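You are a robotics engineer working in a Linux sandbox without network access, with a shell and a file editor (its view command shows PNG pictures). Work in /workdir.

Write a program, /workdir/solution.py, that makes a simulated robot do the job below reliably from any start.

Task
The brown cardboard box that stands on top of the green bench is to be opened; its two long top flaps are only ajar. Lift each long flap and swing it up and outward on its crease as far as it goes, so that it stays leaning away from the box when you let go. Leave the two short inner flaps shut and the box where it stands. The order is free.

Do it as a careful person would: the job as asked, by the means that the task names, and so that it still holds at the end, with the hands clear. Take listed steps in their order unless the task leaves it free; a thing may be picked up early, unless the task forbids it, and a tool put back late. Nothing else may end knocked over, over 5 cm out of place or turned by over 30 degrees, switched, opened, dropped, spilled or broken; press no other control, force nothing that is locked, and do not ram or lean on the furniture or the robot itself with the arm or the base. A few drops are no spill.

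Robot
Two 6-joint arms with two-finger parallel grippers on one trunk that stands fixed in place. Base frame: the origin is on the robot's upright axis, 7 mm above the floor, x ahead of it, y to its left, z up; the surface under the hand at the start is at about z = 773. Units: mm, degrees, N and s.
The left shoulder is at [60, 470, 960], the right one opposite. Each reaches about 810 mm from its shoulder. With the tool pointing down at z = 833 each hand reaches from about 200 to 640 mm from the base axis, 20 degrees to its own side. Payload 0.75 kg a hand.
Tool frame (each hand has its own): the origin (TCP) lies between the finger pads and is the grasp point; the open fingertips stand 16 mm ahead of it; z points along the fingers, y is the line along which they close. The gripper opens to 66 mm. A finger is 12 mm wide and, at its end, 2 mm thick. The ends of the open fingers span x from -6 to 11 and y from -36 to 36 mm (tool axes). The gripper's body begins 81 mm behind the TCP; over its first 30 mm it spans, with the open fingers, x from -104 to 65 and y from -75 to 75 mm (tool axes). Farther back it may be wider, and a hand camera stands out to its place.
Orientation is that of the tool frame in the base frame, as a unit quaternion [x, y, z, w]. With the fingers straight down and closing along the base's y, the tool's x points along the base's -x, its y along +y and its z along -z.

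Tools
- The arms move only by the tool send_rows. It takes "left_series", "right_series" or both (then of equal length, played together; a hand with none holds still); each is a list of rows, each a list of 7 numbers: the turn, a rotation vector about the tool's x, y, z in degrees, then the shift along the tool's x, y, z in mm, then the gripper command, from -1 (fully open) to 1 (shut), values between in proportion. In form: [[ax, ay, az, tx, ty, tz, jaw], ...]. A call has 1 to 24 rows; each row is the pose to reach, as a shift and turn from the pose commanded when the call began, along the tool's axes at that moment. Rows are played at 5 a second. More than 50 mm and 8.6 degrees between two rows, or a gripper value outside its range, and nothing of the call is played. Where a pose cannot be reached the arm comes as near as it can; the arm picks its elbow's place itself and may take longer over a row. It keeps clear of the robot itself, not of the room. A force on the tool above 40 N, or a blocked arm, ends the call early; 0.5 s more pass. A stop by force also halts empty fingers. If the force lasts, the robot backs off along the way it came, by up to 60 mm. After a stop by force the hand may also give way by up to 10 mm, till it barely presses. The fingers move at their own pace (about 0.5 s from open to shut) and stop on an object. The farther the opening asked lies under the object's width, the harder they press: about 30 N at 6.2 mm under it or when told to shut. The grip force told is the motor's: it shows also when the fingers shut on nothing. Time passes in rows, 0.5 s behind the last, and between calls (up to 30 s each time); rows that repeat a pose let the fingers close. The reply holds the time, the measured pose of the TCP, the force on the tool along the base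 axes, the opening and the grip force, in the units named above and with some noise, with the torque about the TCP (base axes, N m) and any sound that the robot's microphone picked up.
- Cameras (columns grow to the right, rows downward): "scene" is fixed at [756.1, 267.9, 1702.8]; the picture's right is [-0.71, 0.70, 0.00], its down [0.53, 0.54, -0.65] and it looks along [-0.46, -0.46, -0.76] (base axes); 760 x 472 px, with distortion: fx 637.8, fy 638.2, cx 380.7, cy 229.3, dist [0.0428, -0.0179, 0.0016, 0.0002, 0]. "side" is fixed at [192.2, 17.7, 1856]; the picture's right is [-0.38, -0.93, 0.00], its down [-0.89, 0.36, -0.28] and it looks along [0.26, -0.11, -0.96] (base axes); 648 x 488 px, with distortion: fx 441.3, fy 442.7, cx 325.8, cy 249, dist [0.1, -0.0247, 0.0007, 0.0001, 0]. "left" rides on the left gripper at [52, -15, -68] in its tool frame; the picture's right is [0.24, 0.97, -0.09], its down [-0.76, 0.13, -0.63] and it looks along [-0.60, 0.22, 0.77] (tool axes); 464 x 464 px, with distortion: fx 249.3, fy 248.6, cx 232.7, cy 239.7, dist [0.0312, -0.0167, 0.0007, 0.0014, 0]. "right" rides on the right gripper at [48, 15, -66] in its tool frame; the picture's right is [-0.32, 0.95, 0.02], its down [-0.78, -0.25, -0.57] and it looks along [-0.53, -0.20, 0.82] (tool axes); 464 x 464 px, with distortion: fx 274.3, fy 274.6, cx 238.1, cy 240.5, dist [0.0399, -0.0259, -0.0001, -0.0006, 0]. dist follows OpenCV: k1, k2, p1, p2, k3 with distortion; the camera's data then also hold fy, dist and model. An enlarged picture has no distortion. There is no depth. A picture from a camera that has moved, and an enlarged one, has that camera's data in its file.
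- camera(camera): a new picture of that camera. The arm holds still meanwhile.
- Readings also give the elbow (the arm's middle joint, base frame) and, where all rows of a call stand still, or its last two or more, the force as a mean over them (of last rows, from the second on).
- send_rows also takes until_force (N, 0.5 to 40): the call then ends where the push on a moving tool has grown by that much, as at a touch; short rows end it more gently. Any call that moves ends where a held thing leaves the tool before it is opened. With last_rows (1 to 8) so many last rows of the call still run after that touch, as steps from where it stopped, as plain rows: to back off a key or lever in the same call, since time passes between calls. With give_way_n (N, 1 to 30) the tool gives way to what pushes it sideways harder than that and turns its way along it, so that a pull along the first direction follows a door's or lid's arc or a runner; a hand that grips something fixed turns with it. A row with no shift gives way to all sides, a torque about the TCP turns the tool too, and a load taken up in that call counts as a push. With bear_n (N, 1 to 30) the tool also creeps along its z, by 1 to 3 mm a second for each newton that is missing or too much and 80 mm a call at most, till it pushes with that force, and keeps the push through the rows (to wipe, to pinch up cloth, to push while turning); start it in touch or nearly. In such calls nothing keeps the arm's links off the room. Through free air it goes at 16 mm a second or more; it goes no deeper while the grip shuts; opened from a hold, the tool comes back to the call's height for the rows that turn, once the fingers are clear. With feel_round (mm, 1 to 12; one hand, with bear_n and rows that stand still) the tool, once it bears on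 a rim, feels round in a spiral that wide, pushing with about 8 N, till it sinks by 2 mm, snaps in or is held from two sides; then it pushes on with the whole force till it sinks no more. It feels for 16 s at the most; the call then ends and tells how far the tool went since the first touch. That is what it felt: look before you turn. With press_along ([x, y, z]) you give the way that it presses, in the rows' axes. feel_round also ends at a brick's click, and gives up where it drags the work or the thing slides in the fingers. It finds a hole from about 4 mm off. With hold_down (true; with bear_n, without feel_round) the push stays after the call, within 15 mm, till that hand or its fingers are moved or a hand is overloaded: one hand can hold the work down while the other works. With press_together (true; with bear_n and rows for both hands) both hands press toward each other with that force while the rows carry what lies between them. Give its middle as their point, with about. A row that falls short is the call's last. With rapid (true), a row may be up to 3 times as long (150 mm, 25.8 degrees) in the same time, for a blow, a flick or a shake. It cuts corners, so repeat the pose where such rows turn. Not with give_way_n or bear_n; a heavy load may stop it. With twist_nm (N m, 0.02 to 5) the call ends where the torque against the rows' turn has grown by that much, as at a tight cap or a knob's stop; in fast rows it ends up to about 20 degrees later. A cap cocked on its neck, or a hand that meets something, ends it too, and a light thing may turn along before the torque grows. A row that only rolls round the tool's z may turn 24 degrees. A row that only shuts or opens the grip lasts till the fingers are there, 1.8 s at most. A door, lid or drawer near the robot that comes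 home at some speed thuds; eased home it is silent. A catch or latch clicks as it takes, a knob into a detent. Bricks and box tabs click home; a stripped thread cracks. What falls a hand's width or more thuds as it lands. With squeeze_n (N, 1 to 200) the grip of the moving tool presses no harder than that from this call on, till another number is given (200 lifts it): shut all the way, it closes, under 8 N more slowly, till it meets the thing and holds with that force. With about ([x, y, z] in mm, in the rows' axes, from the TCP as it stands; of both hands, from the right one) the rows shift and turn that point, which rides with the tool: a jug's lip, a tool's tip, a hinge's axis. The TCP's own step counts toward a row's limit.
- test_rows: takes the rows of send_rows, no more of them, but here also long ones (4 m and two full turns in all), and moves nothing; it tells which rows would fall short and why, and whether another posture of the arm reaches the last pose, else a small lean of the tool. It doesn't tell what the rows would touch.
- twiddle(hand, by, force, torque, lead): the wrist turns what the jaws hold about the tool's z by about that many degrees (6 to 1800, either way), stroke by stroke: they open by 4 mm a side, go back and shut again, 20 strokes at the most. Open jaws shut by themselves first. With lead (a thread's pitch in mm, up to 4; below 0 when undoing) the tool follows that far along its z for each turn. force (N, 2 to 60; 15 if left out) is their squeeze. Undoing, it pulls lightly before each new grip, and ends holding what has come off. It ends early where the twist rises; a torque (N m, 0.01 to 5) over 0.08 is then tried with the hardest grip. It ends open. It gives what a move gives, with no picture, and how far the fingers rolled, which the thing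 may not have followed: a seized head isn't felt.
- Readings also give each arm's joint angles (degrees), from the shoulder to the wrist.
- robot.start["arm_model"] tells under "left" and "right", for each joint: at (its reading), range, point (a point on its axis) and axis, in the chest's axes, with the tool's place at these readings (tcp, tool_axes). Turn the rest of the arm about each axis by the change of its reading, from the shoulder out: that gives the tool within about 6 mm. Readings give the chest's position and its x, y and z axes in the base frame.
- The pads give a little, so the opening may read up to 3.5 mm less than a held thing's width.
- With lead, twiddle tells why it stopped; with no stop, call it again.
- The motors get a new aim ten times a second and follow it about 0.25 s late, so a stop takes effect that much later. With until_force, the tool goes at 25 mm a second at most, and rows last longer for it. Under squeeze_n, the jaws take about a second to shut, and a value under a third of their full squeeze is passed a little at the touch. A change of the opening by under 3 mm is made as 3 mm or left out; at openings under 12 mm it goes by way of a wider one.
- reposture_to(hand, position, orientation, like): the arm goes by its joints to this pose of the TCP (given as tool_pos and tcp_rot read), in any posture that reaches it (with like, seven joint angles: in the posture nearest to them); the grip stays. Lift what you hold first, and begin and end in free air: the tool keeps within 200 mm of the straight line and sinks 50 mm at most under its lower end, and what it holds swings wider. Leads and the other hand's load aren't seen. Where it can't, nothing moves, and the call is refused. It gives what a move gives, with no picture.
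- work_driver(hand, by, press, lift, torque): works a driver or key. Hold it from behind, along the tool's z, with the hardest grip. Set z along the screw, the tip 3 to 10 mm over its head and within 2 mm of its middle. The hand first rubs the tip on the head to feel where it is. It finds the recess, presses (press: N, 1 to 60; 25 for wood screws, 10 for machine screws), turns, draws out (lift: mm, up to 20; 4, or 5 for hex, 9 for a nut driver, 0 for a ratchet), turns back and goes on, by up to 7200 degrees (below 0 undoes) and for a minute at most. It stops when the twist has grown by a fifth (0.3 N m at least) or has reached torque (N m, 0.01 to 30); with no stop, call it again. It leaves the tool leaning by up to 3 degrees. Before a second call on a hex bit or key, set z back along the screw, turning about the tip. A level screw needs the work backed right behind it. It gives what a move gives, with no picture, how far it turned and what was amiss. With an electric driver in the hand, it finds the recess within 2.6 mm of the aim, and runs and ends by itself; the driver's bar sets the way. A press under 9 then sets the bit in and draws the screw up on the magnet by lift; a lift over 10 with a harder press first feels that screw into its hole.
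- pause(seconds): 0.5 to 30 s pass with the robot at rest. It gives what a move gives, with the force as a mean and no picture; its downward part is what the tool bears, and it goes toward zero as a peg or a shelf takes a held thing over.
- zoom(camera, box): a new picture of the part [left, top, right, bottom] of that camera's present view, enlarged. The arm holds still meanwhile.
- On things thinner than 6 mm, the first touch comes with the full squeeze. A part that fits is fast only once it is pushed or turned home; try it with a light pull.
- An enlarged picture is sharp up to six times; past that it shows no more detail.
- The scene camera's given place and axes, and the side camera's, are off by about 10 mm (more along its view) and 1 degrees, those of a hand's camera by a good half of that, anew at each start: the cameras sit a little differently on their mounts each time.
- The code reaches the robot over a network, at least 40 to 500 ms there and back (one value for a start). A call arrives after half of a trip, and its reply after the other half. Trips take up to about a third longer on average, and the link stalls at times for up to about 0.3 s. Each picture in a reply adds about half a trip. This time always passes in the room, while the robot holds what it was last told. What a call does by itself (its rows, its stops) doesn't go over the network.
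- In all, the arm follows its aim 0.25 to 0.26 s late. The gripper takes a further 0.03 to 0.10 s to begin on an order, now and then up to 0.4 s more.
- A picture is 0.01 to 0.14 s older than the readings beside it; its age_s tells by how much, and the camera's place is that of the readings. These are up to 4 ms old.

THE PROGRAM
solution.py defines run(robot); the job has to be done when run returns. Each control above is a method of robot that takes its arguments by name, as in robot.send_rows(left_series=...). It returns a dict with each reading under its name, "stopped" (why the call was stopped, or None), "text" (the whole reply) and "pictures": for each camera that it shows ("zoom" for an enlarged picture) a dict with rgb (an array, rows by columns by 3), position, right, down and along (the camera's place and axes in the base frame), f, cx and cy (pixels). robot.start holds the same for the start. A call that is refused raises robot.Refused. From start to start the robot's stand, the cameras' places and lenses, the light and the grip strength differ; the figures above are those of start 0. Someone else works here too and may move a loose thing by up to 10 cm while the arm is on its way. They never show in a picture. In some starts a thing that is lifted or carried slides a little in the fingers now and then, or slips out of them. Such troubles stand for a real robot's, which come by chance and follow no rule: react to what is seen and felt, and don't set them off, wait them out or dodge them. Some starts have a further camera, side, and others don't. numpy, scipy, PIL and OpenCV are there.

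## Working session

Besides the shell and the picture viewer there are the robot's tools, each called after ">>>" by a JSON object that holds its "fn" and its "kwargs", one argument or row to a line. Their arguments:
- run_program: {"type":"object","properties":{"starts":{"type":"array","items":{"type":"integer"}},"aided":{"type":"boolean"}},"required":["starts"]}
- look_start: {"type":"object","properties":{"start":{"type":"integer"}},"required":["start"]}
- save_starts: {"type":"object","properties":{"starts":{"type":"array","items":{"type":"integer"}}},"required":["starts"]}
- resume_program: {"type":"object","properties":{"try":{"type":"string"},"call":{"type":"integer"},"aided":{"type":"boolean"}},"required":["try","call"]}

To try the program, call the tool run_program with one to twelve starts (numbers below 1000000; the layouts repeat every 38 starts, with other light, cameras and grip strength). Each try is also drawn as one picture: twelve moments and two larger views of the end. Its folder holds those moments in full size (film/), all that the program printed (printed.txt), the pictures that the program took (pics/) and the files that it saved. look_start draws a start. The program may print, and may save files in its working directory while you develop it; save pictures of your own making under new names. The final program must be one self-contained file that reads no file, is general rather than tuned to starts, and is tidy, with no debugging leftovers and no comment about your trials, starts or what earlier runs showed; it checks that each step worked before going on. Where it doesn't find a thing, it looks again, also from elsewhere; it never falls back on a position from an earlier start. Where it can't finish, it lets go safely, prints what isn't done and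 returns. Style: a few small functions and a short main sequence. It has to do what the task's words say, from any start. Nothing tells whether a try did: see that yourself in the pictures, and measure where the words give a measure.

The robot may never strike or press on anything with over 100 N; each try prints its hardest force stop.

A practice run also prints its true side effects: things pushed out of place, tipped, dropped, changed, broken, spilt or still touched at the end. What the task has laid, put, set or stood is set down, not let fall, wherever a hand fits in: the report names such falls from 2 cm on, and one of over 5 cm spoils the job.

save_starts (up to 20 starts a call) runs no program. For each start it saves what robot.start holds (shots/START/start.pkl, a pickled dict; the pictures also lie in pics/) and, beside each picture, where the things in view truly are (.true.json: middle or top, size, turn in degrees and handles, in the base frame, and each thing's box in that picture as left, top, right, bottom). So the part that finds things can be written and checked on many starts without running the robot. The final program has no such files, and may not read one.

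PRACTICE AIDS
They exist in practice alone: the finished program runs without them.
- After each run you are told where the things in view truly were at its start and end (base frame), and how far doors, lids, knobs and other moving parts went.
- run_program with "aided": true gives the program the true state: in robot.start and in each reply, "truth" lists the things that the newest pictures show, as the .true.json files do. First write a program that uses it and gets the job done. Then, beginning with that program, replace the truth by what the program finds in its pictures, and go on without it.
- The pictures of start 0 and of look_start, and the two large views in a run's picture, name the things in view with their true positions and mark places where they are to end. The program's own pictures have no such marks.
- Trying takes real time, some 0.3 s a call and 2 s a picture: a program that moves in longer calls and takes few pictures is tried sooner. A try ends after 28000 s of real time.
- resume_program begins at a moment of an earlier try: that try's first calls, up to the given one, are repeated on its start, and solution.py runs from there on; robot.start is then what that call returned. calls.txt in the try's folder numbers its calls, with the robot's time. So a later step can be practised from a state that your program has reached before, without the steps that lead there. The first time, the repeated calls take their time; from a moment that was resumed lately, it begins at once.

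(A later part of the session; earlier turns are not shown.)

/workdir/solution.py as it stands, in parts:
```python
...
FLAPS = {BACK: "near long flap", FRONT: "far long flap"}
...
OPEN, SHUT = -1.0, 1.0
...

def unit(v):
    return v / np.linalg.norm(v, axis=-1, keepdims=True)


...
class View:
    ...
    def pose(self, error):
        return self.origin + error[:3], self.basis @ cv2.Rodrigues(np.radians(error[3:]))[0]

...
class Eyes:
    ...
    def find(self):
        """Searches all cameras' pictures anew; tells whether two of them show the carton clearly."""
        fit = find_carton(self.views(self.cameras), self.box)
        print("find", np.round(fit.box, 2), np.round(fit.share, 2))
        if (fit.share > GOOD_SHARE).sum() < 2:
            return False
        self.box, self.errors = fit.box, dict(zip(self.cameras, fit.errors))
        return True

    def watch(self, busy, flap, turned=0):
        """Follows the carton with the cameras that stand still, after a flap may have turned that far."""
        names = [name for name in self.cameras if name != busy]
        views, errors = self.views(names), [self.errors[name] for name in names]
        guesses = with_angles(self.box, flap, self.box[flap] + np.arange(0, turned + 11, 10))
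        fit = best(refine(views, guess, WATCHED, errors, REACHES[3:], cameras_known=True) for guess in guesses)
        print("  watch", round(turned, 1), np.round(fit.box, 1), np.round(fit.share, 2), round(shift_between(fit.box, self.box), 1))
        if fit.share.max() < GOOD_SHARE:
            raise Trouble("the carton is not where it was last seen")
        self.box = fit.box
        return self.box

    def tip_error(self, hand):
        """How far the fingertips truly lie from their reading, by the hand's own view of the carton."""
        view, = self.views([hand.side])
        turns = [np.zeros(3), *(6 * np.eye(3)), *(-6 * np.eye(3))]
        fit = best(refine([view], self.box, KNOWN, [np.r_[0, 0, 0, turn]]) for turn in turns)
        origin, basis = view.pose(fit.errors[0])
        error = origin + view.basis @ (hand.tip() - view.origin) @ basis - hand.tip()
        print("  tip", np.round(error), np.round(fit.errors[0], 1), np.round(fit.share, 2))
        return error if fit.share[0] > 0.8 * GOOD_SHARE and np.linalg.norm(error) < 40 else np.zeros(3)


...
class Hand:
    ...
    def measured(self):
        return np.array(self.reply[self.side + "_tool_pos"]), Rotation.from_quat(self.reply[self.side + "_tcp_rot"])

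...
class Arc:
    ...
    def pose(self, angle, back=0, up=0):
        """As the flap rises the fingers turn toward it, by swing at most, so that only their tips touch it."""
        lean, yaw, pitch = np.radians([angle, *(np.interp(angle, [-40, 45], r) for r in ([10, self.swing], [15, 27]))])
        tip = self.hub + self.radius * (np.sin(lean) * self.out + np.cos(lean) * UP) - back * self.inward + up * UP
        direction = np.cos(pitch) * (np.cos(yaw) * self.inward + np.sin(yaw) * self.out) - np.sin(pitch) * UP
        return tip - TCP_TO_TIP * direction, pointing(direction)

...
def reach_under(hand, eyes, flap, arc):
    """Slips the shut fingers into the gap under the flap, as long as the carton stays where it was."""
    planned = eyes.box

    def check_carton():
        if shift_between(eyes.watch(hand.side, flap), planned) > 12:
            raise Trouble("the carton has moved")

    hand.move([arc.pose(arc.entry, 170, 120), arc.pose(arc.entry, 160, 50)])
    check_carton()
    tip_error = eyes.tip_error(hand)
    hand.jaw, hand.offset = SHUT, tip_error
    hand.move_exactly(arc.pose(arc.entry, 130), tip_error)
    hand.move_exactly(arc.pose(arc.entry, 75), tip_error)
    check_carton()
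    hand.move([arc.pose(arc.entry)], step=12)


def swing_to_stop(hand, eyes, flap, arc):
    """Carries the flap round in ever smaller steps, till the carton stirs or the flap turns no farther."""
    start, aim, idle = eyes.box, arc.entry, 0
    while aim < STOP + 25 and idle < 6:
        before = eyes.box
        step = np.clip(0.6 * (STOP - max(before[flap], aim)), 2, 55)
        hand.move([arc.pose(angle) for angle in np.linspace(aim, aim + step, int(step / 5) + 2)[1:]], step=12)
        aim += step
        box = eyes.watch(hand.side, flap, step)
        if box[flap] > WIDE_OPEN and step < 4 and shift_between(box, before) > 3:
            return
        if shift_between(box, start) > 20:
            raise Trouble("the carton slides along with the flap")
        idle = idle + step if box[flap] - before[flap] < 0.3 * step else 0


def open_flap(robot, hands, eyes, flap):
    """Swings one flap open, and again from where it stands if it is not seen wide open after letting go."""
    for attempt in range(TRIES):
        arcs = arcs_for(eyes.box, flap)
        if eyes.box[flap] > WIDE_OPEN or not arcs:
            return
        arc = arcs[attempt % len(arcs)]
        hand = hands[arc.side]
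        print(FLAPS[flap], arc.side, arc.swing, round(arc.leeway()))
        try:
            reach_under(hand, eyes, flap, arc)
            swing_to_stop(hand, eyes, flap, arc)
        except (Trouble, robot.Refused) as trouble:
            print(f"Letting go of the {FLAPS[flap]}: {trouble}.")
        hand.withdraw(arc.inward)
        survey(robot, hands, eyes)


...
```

```bash
cd /workdir/dev && grep -B8 -A4 -E "err -?13\." t8a.txt; grep "step shift" t8b.txt | awk '{print $3,$4,$5,$10,$12}' | sort -k2,2n -k3,3n | awk '{printf "%s | ", $0} END{print ""}' | fold -w 200
```

```text
010_start15 ajar True [-1.4  3.6  9.1  0.1  0.  -0.   0.   1. ]
   ready shift 0.2 off [-7. -2. -5.]
       back flap 35 41.9 0 err 0.7 step shift 1.2 total 1.2
       back flap 51 58.8 0 err -0.9 step shift 1.3 total 1.5
       back flap 55 60.0 0 err -0.3 step shift 1.8 total 2.1
       back flap 59 60.0 3 err 0.1 step shift 9.5 total 11.4
   ready shift 0.7 off [-2.  5.  4.]
       front flap 35 35.4 0 err -0.4 step shift 2.3 total 1.7
       front flap 59 59.1 0 err -13.4 step shift 0.6 total 1.7
       front flap 63 60.0 1 err -0.9 step shift 4.8 total 3.9
       front flap 67 60.0 3 err -0.3 step shift 12.1 total 15.9
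010_start15 done True [-2.2  3.5  8.3  0.3  0.  -0.  -0.2  0.3]
010_start17 ajar True [-0.1  3.7 -5.7  0.  -0.   0.   0.   0.3]
-10 -10.8 0 2.5 2.9 | -10 -9.6 0 1.6 2.2 | -10 -8.5 0 2.4 2.2 | -10 -6.5 0 1.0 0.7 | -10 -3.0 0 1.3 0.6 | -10 -0.9 0 1.7 2.0 | -10 0.9 0 2.0 1.6 | -10 3.3 0 1.4 1.0 | 35 29.3 0 2.4 2.4 | 35 31.5 0 1.4
 2.0 | 35 31.5 0 2.8 2.5 | 35 32.8 0 0.8 0.5 | 35 34.2 0 0.8 0.8 | 35 34.2 0 2.8 3.2 | 35 34.5 0 1.5 1.6 | 35 34.9 0 4.8 4.9 | 35 35.4 0 1.6 1.2 | 35 35.6 0 0.4 1.4 | 35 37.5 0 2.9 3.1 | 35 38.2 0 2.7
 2.5 | 35 38.4 0 0.7 1.0 | 35 38.7 0 1.5 1.6 | 35 39.4 0 0.6 0.9 | 35 39.6 0 1.6 1.8 | 35 39.8 0 0.3 0.7 | 35 39.8 0 1.0 1.0 | 35 39.8 0 2.3 1.7 | 35 40.4 0 0.6 1.3 | 35 40.9 0 1.4 1.5 | 35 41.6 0 2.4
 1.9 | 35 41.9 0 1.7 1.6 | 35 42.5 0 1.7 1.4 | 35 42.6 0 1.3 1.8 | 35 43.9 0 1.3 0.7 | 35 45.2 0 2.6 3.0 | 35 46.6 0 1.5 1.6 | 35 47.5 0 1.9 2.1 | 35 49.5 0 2.9 2.7 | 35 51.7 0 1.4 1.6 | 35 52.0 0 1.8
 1.6 | 39 54.2 0 1.2 1.6 | 59 54.5 0 3.5 3.2 | 47 54.7 0 3.0 3.9 | 51 55.4 0 0.9 2.0 | 59 55.9 0 1.1 0.9 | 51 56.4 0 0.8 2.3 | 43 56.5 0 3.7 4.7 | 59 56.7 0 1.7 4.0 | 39 56.8 0 1.4 2.5 | 51 57.4 0 1.2
 2.0 | 43 57.5 0 0.5 1.8 | 51 57.5 0 0.3 1.0 | 67 57.9 0 0.7 2.3 | 43 58.2 0 1.5 1.4 | 59 58.3 0 1.5 1.9 | 59 58.3 0 5.0 5.5 | 67 58.3 0 2.4 3.2 | 47 58.4 0 1.0 2.3 | 47 58.4 0 1.1 2.1 | 51 58.5 0 2.1
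 4.0 | 55 58.6 0 1.6 2.1 | 55 58.7 0 2.0 1.9 | 51 58.8 0 0.8 1.6 | 51 58.8 0 1.6 1.7 | 63 59.0 0 0.1 1.0 | 59 59.1 0 1.2 2.1 | 63 59.2 0 0.5 3.2 | 55 59.3 0 0.9 1.4 | 51 59.5 0 3.5 4.1 | 55 59.5 0 1.3
 2.3 | 55 59.7 0 0.2 1.9 | 59 59.7 0 1.0 2.1 | 43 60.0 0 0.5 2.6 | 47 60.0 0 0.2 4.5 | 51 60.0 0 0.6 3.3 | 51 60.0 0 2.6 2.5 | 55 60.0 0 0.3 2.4 | 55 60.0 0 0.5 2.7 | 55 60.0 0 0.6 1.3 | 55 60.0 0 1.2
 1.4 | 55 60.0 0 1.3 3.9 | 55 60.0 0 1.8 1.9 | 55 60.0 0 2.2 3.3 | 59 60.0 0 1.7 1.7 | 59 60.0 0 22.0 21.6 | 59 60.0 0 52.9 54.8 | 63 60.0 0 0.2 4.0 | 63 60.0 0 1.4 2.5 | 71 60.0 0 0.2 2.1 | 71 60.0 0
 1.6 2.8 | 47 60.0 1 2.7 2.4 | 47 60.0 1 3.3 1.9 | 51 60.0 1 3.0 2.8 | 51 60.0 1 3.7 1.7 | 55 60.0 1 3.2 2.5 | 55 60.0 1 5.1 3.7 | 55 60.0 1 5.6 7.8 | 55 60.0 1 6.3 6.2 | 59 60.0 1 4.0 5.4 | 59 60.0 1
 5.4 7.1 | 59 60.0 1 5.6 6.7 | 59 60.0 1 6.6 7.7 | 59 60.0 1 7.9 6.8 | 63 60.0 1 4.0 6.0 | 63 60.0 1 4.9 5.1 | 63 60.0 1 7.7 7.8 | 67 60.0 1 3.7 4.0 | 67 60.0 1 5.4 2.9 | 47 60.0 2 8.5 8.1 | 51 60.0 2
 11.3 10.8 | 55 60.0 2 8.4 9.6 | 59 60.0 2 12.2 13.5 | 59 60.0 2 8.0 8.0 | 59 60.0 2 9.1 11.4 | 59 60.0 2 9.2 12.2 | 63 60.0 2 11.4 29.2 | 63 60.0 2 7.4 12.6 | 63 60.0 2 9.9 57.0 | 67 60.0 2 7.1 8.8 |
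 67 60.0 2 9.9 8.6 | 75 60.0 2 8.6 9.5 | 75 60.0 2 9.1 8.6 | 51 60.0 3 11.7 13.8 | 51 60.0 3 14.6 16.6 | 55 60.0 3 10.8 12.3 | 55 60.0 3 12.5 15.1 | 59 60.0 3 10.0 12.4 | 59 60.0 3 9.5 10.8 | 59 60.0 
3 9.8 16.1 | 63 60.0 3 13.8 14.8 | 67 60.0 3 11.0 13.3 | 67 60.0 3 12.2 17.0 | 71 60.0 3 10.3 14.3 | 59 60.0 4 14.2 19.3 | 63 60.0 4 10.5 18.0 | 63 60.0 4 12.1 18.7 | 63 60.0 4 15.3 22.4 | 67 60.0 4 1
2.9 20.6 | 71 60.0 4 12.5 15.4 | 
```

```bash
cd /workdir && python3 - <<'E'
s=open('solution.py').read()
for k in ('print("find"','print("  watch"','print("  tip"','print(FLAPS[flap], arc.side'):
    assert k in s; s=s.replace(k,k.replace('print','DEBUG'))
s=s.replace('def unit(v):','def DEBUG(*a):\n    np.set_printoptions(suppress=True, linewidth=200); print(*a, file=open("log.txt", "a"))\n\n\ndef unit(v):')
s=s.replace('''        box = eyes.watch(hand.side, flap, step)
''','''        box = eyes.watch(hand.side, flap, step)
        DEBUG("      aim", round(aim, 1), "miss", np.round(hand.measured()[0] + hand.te - arc.pose(aim)[0]), hand.reply[hand.side + "_force"])
''').replace("    hand.jaw, hand.offset = SHUT, tip_error\n","    hand.jaw, hand.offset = SHUT, tip_error\n    hand.te = tip_error  # DEBUG\n")
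open('solution.py','w').write(s)
E
```

```text
(no output)
```

>>> {"fn": "run_program", "kwargs": {
  "starts": [114,116,123,124,125,135]
}}

```text
start 114: the program ran to its end; ended at 91 s after 101 calls; force stops 0; side effects: none; picture: runs/011_start114/film.png
truly, at the start (base frame, mm): cardboard box back flap middle [424.0, -56.0, 957.0], turned to -48.2 degrees (shut -90.0, open 60.0); cardboard box front flap middle [582.0, -85.0, 957.0], turned to -48.2 degrees (shut -90.0, open 60.0); cardboard box left flap middle [484.0, -171.0, 911.0], turned to -90.0 degrees (shut -90.0, open 60.0); cardboard box right flap middle [521.0, 30.0, 911.0], turned to -90.0 degrees (shut -90.0, open 60.0); cardboard box middle [503.0, -71.0, 842.0], turned 80.0 degrees
truly, at the end (base frame, mm): cardboard box back flap middle [325.0, -31.0, 947.0], turned to 60.0 degrees (shut -90.0, open 60.0); cardboard box front flap middle [683.0, -96.0, 947.0], turned to 60.0 degrees (shut -90.0, open 60.0); cardboard box left flap middle [486.0, -164.0, 911.0], turned to -90.0 degrees (shut -90.0, open 60.0)
truly, parts that move: cardboard box back flap turns from -90 (shut) to 60 (open) degrees: -48.2 at the start, -48.2 to 60 on the way, 60 at the end; cardboard box front flap turns from -90 (shut) to 60 (open) degrees: -48.2 at the start, -48.5 to 60 on the way, 60 at the end; cardboard box left flap turns from -90 (shut) to 60 (open) degrees: -90 at the start, -90 to -90 on the way, -90 at the end; cardboard box right flap turns from -90 (shut) to 60 (open) degrees: -90 at the start, -90 to -90 on the way, -90 at the end; finished handle number eleven power button slides from 0 (shut) to 1 (open) mm: -0 at the start, -0 to -0 on the way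, -0 at the end; finished handle number eleven mode button slides from 0 (shut) to 1 (open) mm: -0 at the start, -0 to -0 on the way, -0 at the end; finished handle number eleven plus button slides from 0 (shut) to 1 (open) mm: -0 at the start, -0 to -0 on the way, -0 at the end
The near long flap leans outward by 60 degrees.
The far long flap leans outward by 60 degrees.

start 116: the program ran to its end; ended at 91 s after 130 calls; force stops 0; side effects: none; picture: runs/011_start116/film.png
truly, at the start (base frame, mm): cardboard box back flap middle [400.0, -59.0, 956.0], turned to -48.1 degrees (shut -90.0, open 60.0); cardboard box front flap middle [541.0, 12.0, 956.0], turned to -48.1 degrees (shut -90.0, open 60.0); cardboard box right flap middle [426.0, 66.0, 910.0], turned to -90.0 degrees (shut -90.0, open 60.0); cardboard box left flap middle [515.0, -113.0, 910.0], turned to -90.0 degrees (shut -90.0, open 60.0); cardboard box middle [470.0, -24.0, 842.0], turned 117.0 degrees
truly, at the end (base frame, mm): cardboard box back flap middle [310.0, -102.0, 945.0], turned to 60.0 degrees (shut -90.0, open 60.0); cardboard box front flap middle [630.0, 56.0, 945.0], turned to 60.0 degrees (shut -90.0, open 60.0)
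truly, parts that move: cardboard box back flap turns from -90 (shut) to 60 (open) degrees: -48.1 at the start, -48.1 to 60 on the way, 60 at the end; cardboard box front flap turns from -90 (shut) to 60 (open) degrees: -48.1 at the start, -48.4 to 60 on the way, 60 at the end; cardboard box right flap turns from -90 (shut) to 60 (open) degrees: -90 at the start, -90 to -90 on the way, -90 at the end; cardboard box left flap turns from -90 (shut) to 60 (open) degrees: -90 at the start, -90 to -90 on the way, -90 at the end; finished handle number eleven power button slides from 0 (shut) to 1 (open) mm: -0 at the start, -0 to -0 on the way, -0 at the end; finished handle number eleven mode button slides from 0 (shut) to 1 (open) mm: -0 at the start, -0 to -0 on the way, -0 at the end; finished handle number eleven plus button slides from 0 (shut) to 1 (open) mm: -0 at the start, -0 to -0 on the way, -0 at the end; finished handle number eleven minus button slides from 0 (shut) to 1 (open) mm: -0 at the start, -0 to -0 on the way, -0 at the end
The near long flap leans outward by 61 degrees.
The far long flap leans outward by 60 degrees.

start 123: the program ran to its end; ended at 77 s after 109 calls; force stops 0; side effects: none; picture: runs/011_start123/film.png
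truly, at the start (base frame, mm): cardboard box back flap middle [382.0, 10.0, 979.0], turned to -48.2 degrees (shut -90.0, open 60.0); cardboard box front flap middle [551.0, 10.0, 979.0], turned to -48.2 degrees (shut -90.0, open 60.0); cardboard box left flap middle [466.0, -98.0, 930.0], turned to -90.0 degrees (shut -90.0, open 60.0); cardboard box right flap middle [466.0, 118.0, 930.0], turned to -90.0 degrees (shut -90.0, open 60.0); cardboard box middle [466.0, 10.0, 858.0], turned 90.0 degrees
truly, at the end (base frame, mm): cardboard box back flap middle [272.0, 28.0, 968.0], turned to 60.0 degrees (shut -90.0, open 60.0); cardboard box front flap middle [655.0, 7.0, 968.0], turned to 60.0 degrees (shut -90.0, open 60.0); cardboard box right flap middle [470.0, 125.0, 930.0], turned to -90.0 degrees (shut -90.0, open 60.0)
truly, parts that move: cardboard box back flap turns from -90 (shut) to 60 (open) degrees: -48.2 at the start, -48.2 to 60 on the way, 60 at the end; cardboard box front flap turns from -90 (shut) to 60 (open) degrees: -48.2 at the start, -48.5 to 60 on the way, 60 at the end; cardboard box left flap turns from -90 (shut) to 60 (open) degrees: -90 at the start, -90 to -90 on the way, -90 at the end; cardboard box right flap turns from -90 (shut) to 60 (open) degrees: -90 at the start, -90 to -90 on the way, -90 at the end; finished handle number eleven power button slides from 0 (shut) to 1 (open) mm: -0 at the start, -0 to -0 on the way, -0 at the end; finished handle number eleven mode button slides from 0 (shut) to 1 (open) mm: -0 at the start, -0 to -0 on the way, -0 at the end; finished handle number eleven plus button slides from 0 (shut) to 1 (open) mm: -0 at the start, -0 to -0 on the way, -0 at the end; finished handle number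 eleven minus button slides from 0 (shut) to 1 (open) mm: -0 at the start, -0 to -0 on the way, -0 at the end
The near long flap leans outward by 60 degrees.
The far long flap leans outward by 60 degrees.

start 124: the program ran to its end; ended at 84 s after 109 calls; force stops 0; side effects: none; picture: runs/011_start124/film.png
truly, at the start (base frame, mm): cardboard box back flap middle [390.0, 120.0, 980.0], turned to -48.3 degrees (shut -90.0, open 60.0); cardboard box front flap middle [559.0, 103.0, 980.0], turned to -48.3 degrees (shut -90.0, open 60.0); cardboard box right flap middle [485.0, 219.0, 931.0], turned to -90.0 degrees (shut -90.0, open 60.0); cardboard box left flap middle [464.0, 4.0, 931.0], turned to -90.0 degrees (shut -90.0, open 60.0); cardboard box middle [474.0, 111.0, 858.0], turned 84.0 degrees
truly, at the end (base frame, mm): cardboard box back flap middle [283.0, 131.0, 969.0], turned to 60.0 degrees (shut -90.0, open 60.0); cardboard box front flap middle [667.0, 92.0, 969.0], turned to 60.0 degrees (shut -90.0, open 60.0); cardboard box right flap middle [485.0, 219.0, 931.0], turned to -90.0 degrees (shut -90.0, open 60.0)
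truly, parts that move: cardboard box back flap turns from -90 (shut) to 60 (open) degrees: -48.3 at the start, -48.3 to 60 on the way, 60 at the end; cardboard box front flap turns from -90 (shut) to 60 (open) degrees: -48.3 at the start, -48.5 to 60 on the way, 60 at the end; cardboard box right flap turns from -90 (shut) to 60 (open) degrees: -90 at the start, -90 to -90 on the way, -90 at the end; cardboard box left flap turns from -90 (shut) to 60 (open) degrees: -90 at the start, -90 to -90 on the way, -90 at the end; finished handle number eleven power button slides from 0 (shut) to 1 (open) mm: -0 at the start, -0 to -0 on the way, -0 at the end; finished handle number eleven mode button slides from 0 (shut) to 1 (open) mm: -0 at the start, -0 to -0 on the way, -0 at the end; finished handle number eleven plus button slides from 0 (shut) to 1 (open) mm: -0 at the start, -0 to -0 on the way, -0 at the end; finished handle number eleven minus button slides from 0 (shut) to 1 (open) mm: -0 at the start, -0 to -0 on the way, -0 at the end
The near long flap leans outward by 59 degrees.
The far long flap leans outward by 60 degrees.

start 125: the program ran to its end; ended at 75 s after 105 calls; force stops 0; side effects: none; picture: runs/011_start125/film.png
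truly, at the start (base frame, mm): cardboard box back flap middle [391.0, 49.0, 977.0], turned to -48.2 degrees (shut -90.0, open 60.0); cardboard box front flap middle [555.0, 25.0, 977.0], turned to -48.2 degrees (shut -90.0, open 60.0); cardboard box right flap middle [488.0, 141.0, 929.0], turned to -90.0 degrees (shut -90.0, open 60.0); cardboard box left flap middle [458.0, -67.0, 929.0], turned to -90.0 degrees (shut -90.0, open 60.0); cardboard box middle [473.0, 37.0, 858.0], turned 82.0 degrees
truly, at the end (base frame, mm): cardboard box back flap middle [287.0, 58.0, 966.0], turned to 60.0 degrees (shut -90.0, open 60.0); cardboard box front flap middle [659.0, 12.0, 966.0], turned to 60.0 degrees (shut -90.0, open 60.0); cardboard box right flap middle [485.0, 139.0, 929.0], turned to -90.0 degrees (shut -90.0, open 60.0); cardboard box left flap middle [460.0, -70.0, 929.0], turned to -90.0 degrees (shut -90.0, open 60.0)
truly, parts that move: cardboard box back flap turns from -90 (shut) to 60 (open) degrees: -48.2 at the start, -48.2 to 60 on the way, 60 at the end; cardboard box front flap turns from -90 (shut) to 60 (open) degrees: -48.2 at the start, -48.4 to 60 on the way, 60 at the end; cardboard box right flap turns from -90 (shut) to 60 (open) degrees: -90 at the start, -90 to -90 on the way, -90 at the end; cardboard box left flap turns from -90 (shut) to 60 (open) degrees: -90 at the start, -90 to -90 on the way, -90 at the end; finished handle number eleven power button slides from 0 (shut) to 1 (open) mm: -0 at the start, -0 to -0 on the way, -0 at the end; finished handle number eleven mode button slides from 0 (shut) to 1 (open) mm: -0 at the start, -0 to -0 on the way, -0 at the end; finished handle number eleven plus button slides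 from 0 (shut) to 1 (open) mm: -0 at the start, -0 to -0 on the way, -0 at the end; finished handle number eleven minus button slides from 0 (shut) to 1 (open) mm: -0 at the start, -0 to -0 on the way, -0 at the end
The near long flap leans outward by 59 degrees.
The far long flap leans outward by 61 degrees.

start 135: the program ran to its end; ended at 96 s after 104 calls; force stops 0; side effects: none; picture: runs/011_start135/film.png
truly, at the start (base frame, mm): cardboard box back flap middle [406.0, -64.0, 983.0], turned to -48.2 degrees (shut -90.0, open 60.0); cardboard box front flap middle [574.0, -76.0, 983.0], turned to -48.2 degrees (shut -90.0, open 60.0); cardboard box left flap middle [483.0, -177.0, 934.0], turned to -90.0 degrees (shut -90.0, open 60.0); cardboard box right flap middle [498.0, 37.0, 934.0], turned to -90.0 degrees (shut -90.0, open 60.0); cardboard box middle [490.0, -70.0, 861.0], turned 86.0 degrees
truly, at the end (base frame, mm): cardboard box back flap middle [300.0, -56.0, 972.0], turned to 60.0 degrees (shut -90.0, open 60.0); cardboard box front flap middle [681.0, -84.0, 972.0], turned to 60.0 degrees (shut -90.0, open 60.0); cardboard box left flap middle [483.0, -177.0, 934.0], turned to -90.0 degrees (shut -90.0, open 60.0)
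truly, parts that move: cardboard box back flap turns from -90 (shut) to 60 (open) degrees: -48.2 at the start, -48.2 to 60 on the way, 60 at the end; cardboard box front flap turns from -90 (shut) to 60 (open) degrees: -48.2 at the start, -48.6 to 60 on the way, 60 at the end; cardboard box left flap turns from -90 (shut) to 60 (open) degrees: -90 at the start, -90 to -90 on the way, -90 at the end; cardboard box right flap turns from -90 (shut) to 60 (open) degrees: -90 at the start, -90 to -90 on the way, -90 at the end; finished handle number eleven power button slides from 0 (shut) to 1 (open) mm: -0 at the start, -0 to -0 on the way, -0 at the end; finished handle number eleven mode button slides from 0 (shut) to 1 (open) mm: -0 at the start, -0 to -0 on the way, -0 at the end; finished handle number eleven plus button slides from 0 (shut) to 1 (open) mm: -0 at the start, -0 to -0 on the way, -0 at the end; finished handle number eleven minus button slides from 0 (shut) to 1 (open) mm: -0 at the start, -0 to -0 on the way, -0 at the end
The near long flap leans outward by 59 degrees.
The far long flap leans outward by 60 degrees.
```

```bash
cd /workdir && cat runs/011_start116/log.txt | cut -c1-150; for r in 114 123 124 125 135; do echo == $r; grep -v -E "watch|aim" runs/011_start$r/log.txt; done
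```

```text
find [471.73 -21.24 909.5   27.12  -0.     0.94 -48.01 -46.67] [0.7  0.74 0.8  0.81]
near long flap left 50 25
  watch 0 [471.7 -21.2 909.3  27.1  -0.1   0.9 -48.  -46.4] [0.73 0.8  0.81] 0.4
  tip [ 7.  5. -1.] [ 7.6  6.  -1.6  0.9 -3.1 -2.4] [0.61]
  watch 0 [471.7 -21.2 909.4  27.1  -0.1   0.9 -47.8 -46.5] [0.73 0.79 0.81] 0.1
  watch 55.0 [471.4 -22.1 909.8  27.3   0.1   0.9  -9.3 -46.9] [0.72 0.6  0.8 ] 1.6
      aim -13.0 miss [  5.   0. -20.] [-0.3, 0.8, -8.3]
  watch 41.6 [471.5 -22.  909.1  27.5  -0.1   0.9  29.2 -45.4] [0.77 0.67 0.72] 1.3
      aim 28.6 miss [ 4.  2. -3.] [-9.0, 9.8, -0.4]
  watch 18.5 [472.7 -21.3 909.4  27.3   0.5   0.9  49.2 -47.3] [0.77 0.68 0.79] 2.4
      aim 47.0 miss [ 4.  1. -3.] [-9.1, 10.6, 0.3]
  watch 6.5 [472.6 -21.4 909.5  27.3   0.5   0.9  53.6 -47.2] [0.78 0.7  0.79] 0.2
      aim 53.5 miss [ 5. -2.  1.] [3.8, -0.5, 6.1]
  watch 3.8 [472.8 -21.3 909.7  27.3   0.6   0.9  57.9 -47.8] [0.77 0.7  0.79] 0.5
      aim 57.3 miss [ 4. -1.  1.] [2.8, -0.4, 5.7]
  watch 2.0 [472.8 -21.3 909.8  27.3   0.6   0.9  59.7 -47.8] [0.77 0.7  0.79] 0.1
      aim 59.3 miss [ 6. -1.  2.] [3.0, -1.2, 5.2]
  watch 2.0 [472.7 -21.4 909.8  27.3   0.6   0.9  61.5 -47.8] [0.77 0.7  0.8 ] 0.1
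      aim 61.3 miss [ 5. -1.  1.] [3.4, -1.5, 5.6]
  watch 2.0 [472.7 -21.4 909.8  27.3   0.6   0.9  62.5 -47.7] [0.76 0.7  0.8 ] 0.1
      aim 63.3 miss [ 6. -1.  3.] [2.9, -1.0, 6.2]
  watch 2.0 [471.6 -22.  911.   27.3   0.1   0.9  62.6 -48. ] [0.77 0.69 0.79] 2.7
      aim 65.3 miss [ 5. -1.  5.] [2.8, -1.3, 6.9]
  watch 2.0 [467.7 -23.9 914.6  27.3  -1.6   0.9  62.7 -48. ] [0.75 0.67 0.8 ] 8.4
      aim 67.3 miss [ 5. -2.  4.] [2.6, -1.3, 5.4]
find [473.3  -20.68 910.32  27.41  -0.     0.94  61.25 -47.29] [0.74 0.76 0.79 0.85]
far long flap left 10 11
  watch 0 [473.6 -20.4 910.3  27.5   0.3   0.9  62.2 -46.2] [0.77 0.78 0.84] 0.9
  tip [ 8.  8. -2.] [ 8.5  9.3 -2.7  1.9 -3.2 -2.8] [0.63]
  watch 0 [473.6 -20.4 910.3  27.5   0.3   0.9  62.3 -46.3] [0.77 0.78 0.84] 0.1
  watch 55.0 [473.8 -20.5 910.2  27.4   0.3   0.9  62.1  -5.1] [0.75 0.75 0.79] 0.6
      aim -12.3 miss [  1.  -3. -12.] [-2.5, 1.4, -6.9]
  watch 39.1 [473.8 -20.5 910.   27.4   0.4   0.9  62.3  25. ] [0.76 0.84 0.88] 0.6
      aim 26.8 miss [ 0. -4.  2.] [-15.0, 4.5, -0.6]
  watch 19.9 [473.7 -20.5 909.9  27.4   0.4   0.9  62.1  43.3] [0.77 0.84 0.89] 0.2
      aim 46.7 miss [-0. -3.  1.] [-15.1, 4.2, 1.1]
  watch 8.0 [473.6 -20.6 909.9  27.4   0.3   0.9  61.9  51.8] [0.77 0.84 0.88] 0.3
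      aim 54.7 miss [ 0. -3.  1.] [-14.5, 3.7, 1.9]
  watch 3.2 [473.5 -20.6 910.1  27.4   0.2   0.9  61.7  54.8] [0.78 0.84 0.88] 0.4
      aim 57.9 miss [-0. -3.  2.] [-14.7, 3.8, 1.9]
  watch 2.0 [473.5 -20.7 910.1  27.4   0.1   0.9  61.6  57.4] [0.77 0.84 0.87] 0.1
      aim 59.9 miss [-1. -3.  1.] [-12.9, 3.4, 2.9]
  watch 2.0 [473.6 -20.6 910.2  27.4   0.1   0.9  61.6  59.5] [0.77 0.84 0.87] 0.1
      aim 61.9 miss [-0. -3.  2.] [-14.4, 3.5, 2.9]
  watch 2.0 [473.8 -20.5 910.3  27.3   0.1   0.9  61.5  61. ] [0.77 0.84 0.87] 0.4
      aim 63.9 miss [-1. -4.  3.] [-15.3, 3.9, 3.6]
  watch 2.0 [474.8 -20.  911.4  27.4   0.7   0.9  61.5  60.5] [0.77 0.85 0.87] 2.6
      aim 65.9 miss [-1. -4.  5.] [-14.1, 3.8, 3.3]
  watch 2.0 [478.1 -18.3 914.9  27.4   2.2   0.9  61.6  60.5] [0.77 0.85 0.87] 7.8
      aim 67.9 miss [-1. -5.  4.] [-13.4, 2.9, 4.6]
find [472.71 -18.37 912.09  26.98   0.     0.94  61.06  59.95] [0.76 0.8  0.85 0.91]
== 114
find [497.67 -74.13 907.92 -10.09   0.     0.96 -48.97 -47.78] [0.82 0.66 0.79 0.76]
near long flap right 10 35
  tip [-17. -11. -13.] [-9.7 -4.6 -9.   4.7 -2.4 -4.1] [0.57]
find [491.15 -70.29 909.51 -11.4   -0.     0.96  59.95 -47.95] [0.78 0.75 0.82 0.79]
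far long flap right 20 28
  tip [-18.  -0.  -9.] [-8.5  6.1 -2.3  5.7 -2.6 -6. ] [0.61]
find [499.39 -67.78 906.98  -9.92   0.     0.96  59.84  60.05] [0.84 0.76 0.87 0.87]
== 123
find [458.16  18.33 925.58   0.25  -0.     1.02 -48.54 -47.78] [0.8  0.85 0.86 0.83]
near long flap right 10 37
  tip [ 6. -4. 10.] [ 2.8 -9.5  6.2 -4.5  2.3  0.8] [0.7]
find [459.24  18.52 922.56   0.26  -0.     1.03  60.14 -49.01] [0.8  0.85 0.84 0.85]
far long flap left 40 17
  tip [-1.  9.  2.] [-1.4 12.4 -1.1  2.5 -3.  -3.6] [0.62]
find [459.56  26.06 922.94  -2.86   0.     1.03  59.82  59.92] [0.77 0.84 0.86 0.88]
== 124
find [471.6  104.02 933.63  -5.14  -0.     1.02 -47.96 -48.29] [0.73 0.8  0.81 0.77]
near long flap right 30 42
  tip [-8. -8. -7.] [-0.3 -1.9 -3.9  3.6 -1.9 -4.8] [0.7]
find [472.   104.48 930.85  -5.32  -0.     1.02  60.19 -48.2 ] [0.74 0.85 0.82 0.81]
far long flap left 50 19
  tip [ 4.  7. 20.] [ 6.8 12.4 13.8  4.3 -3.5 -1.2] [0.71]
find [469.83 106.28 930.16  -5.51  -0.     1.02  59.31  59.93] [0.75 0.89 0.82 0.85]
== 125
find [472.71  30.17 931.87  -7.93   0.     0.99 -47.63 -47.63] [0.74 0.8  0.8  0.75]
near long flap right 30 44
  tip [-11.  -3.  -7.] [-3.8  3.4 -3.5  3.6 -1.6 -4.9] [0.67]
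find [471.92  28.11 932.96  -7.96   0.     0.99  59.86 -47.65] [0.76 0.74 0.82 0.79]
far long flap right 30 17
  tip [-15.   5.  -7.] [-9.1  8.5 -3.4  3.  -1.  -4.6] [0.68]
find [470.64  24.12 930.15  -6.71   0.     0.99  59.39  60.63] [0.81 0.84 0.87 0.83]
== 135
find [495.43 -63.42 935.07  -4.35  -0.     1.   -48.18 -47.28] [0.81 0.69 0.83 0.78]
near long flap left 10 36
  tip [ -8.   0. -17.] [ -5.   -5.1 -14.1  -3.4  -0.3   2.6] [0.68]
find [496.28 -61.57 931.05  -4.29   0.     1.01  59.2  -47.84] [0.76 0.71 0.84 0.77]
far long flap right 40 18
  tip [ 11. -11.  11.] [  7.8 -14.9   7.1  -3.4   1.3   1.4] [0.69]
find [497.2  -61.83 929.77  -4.35   0.     1.01  59.3   60.22] [0.79 0.73 0.87 0.84]
```

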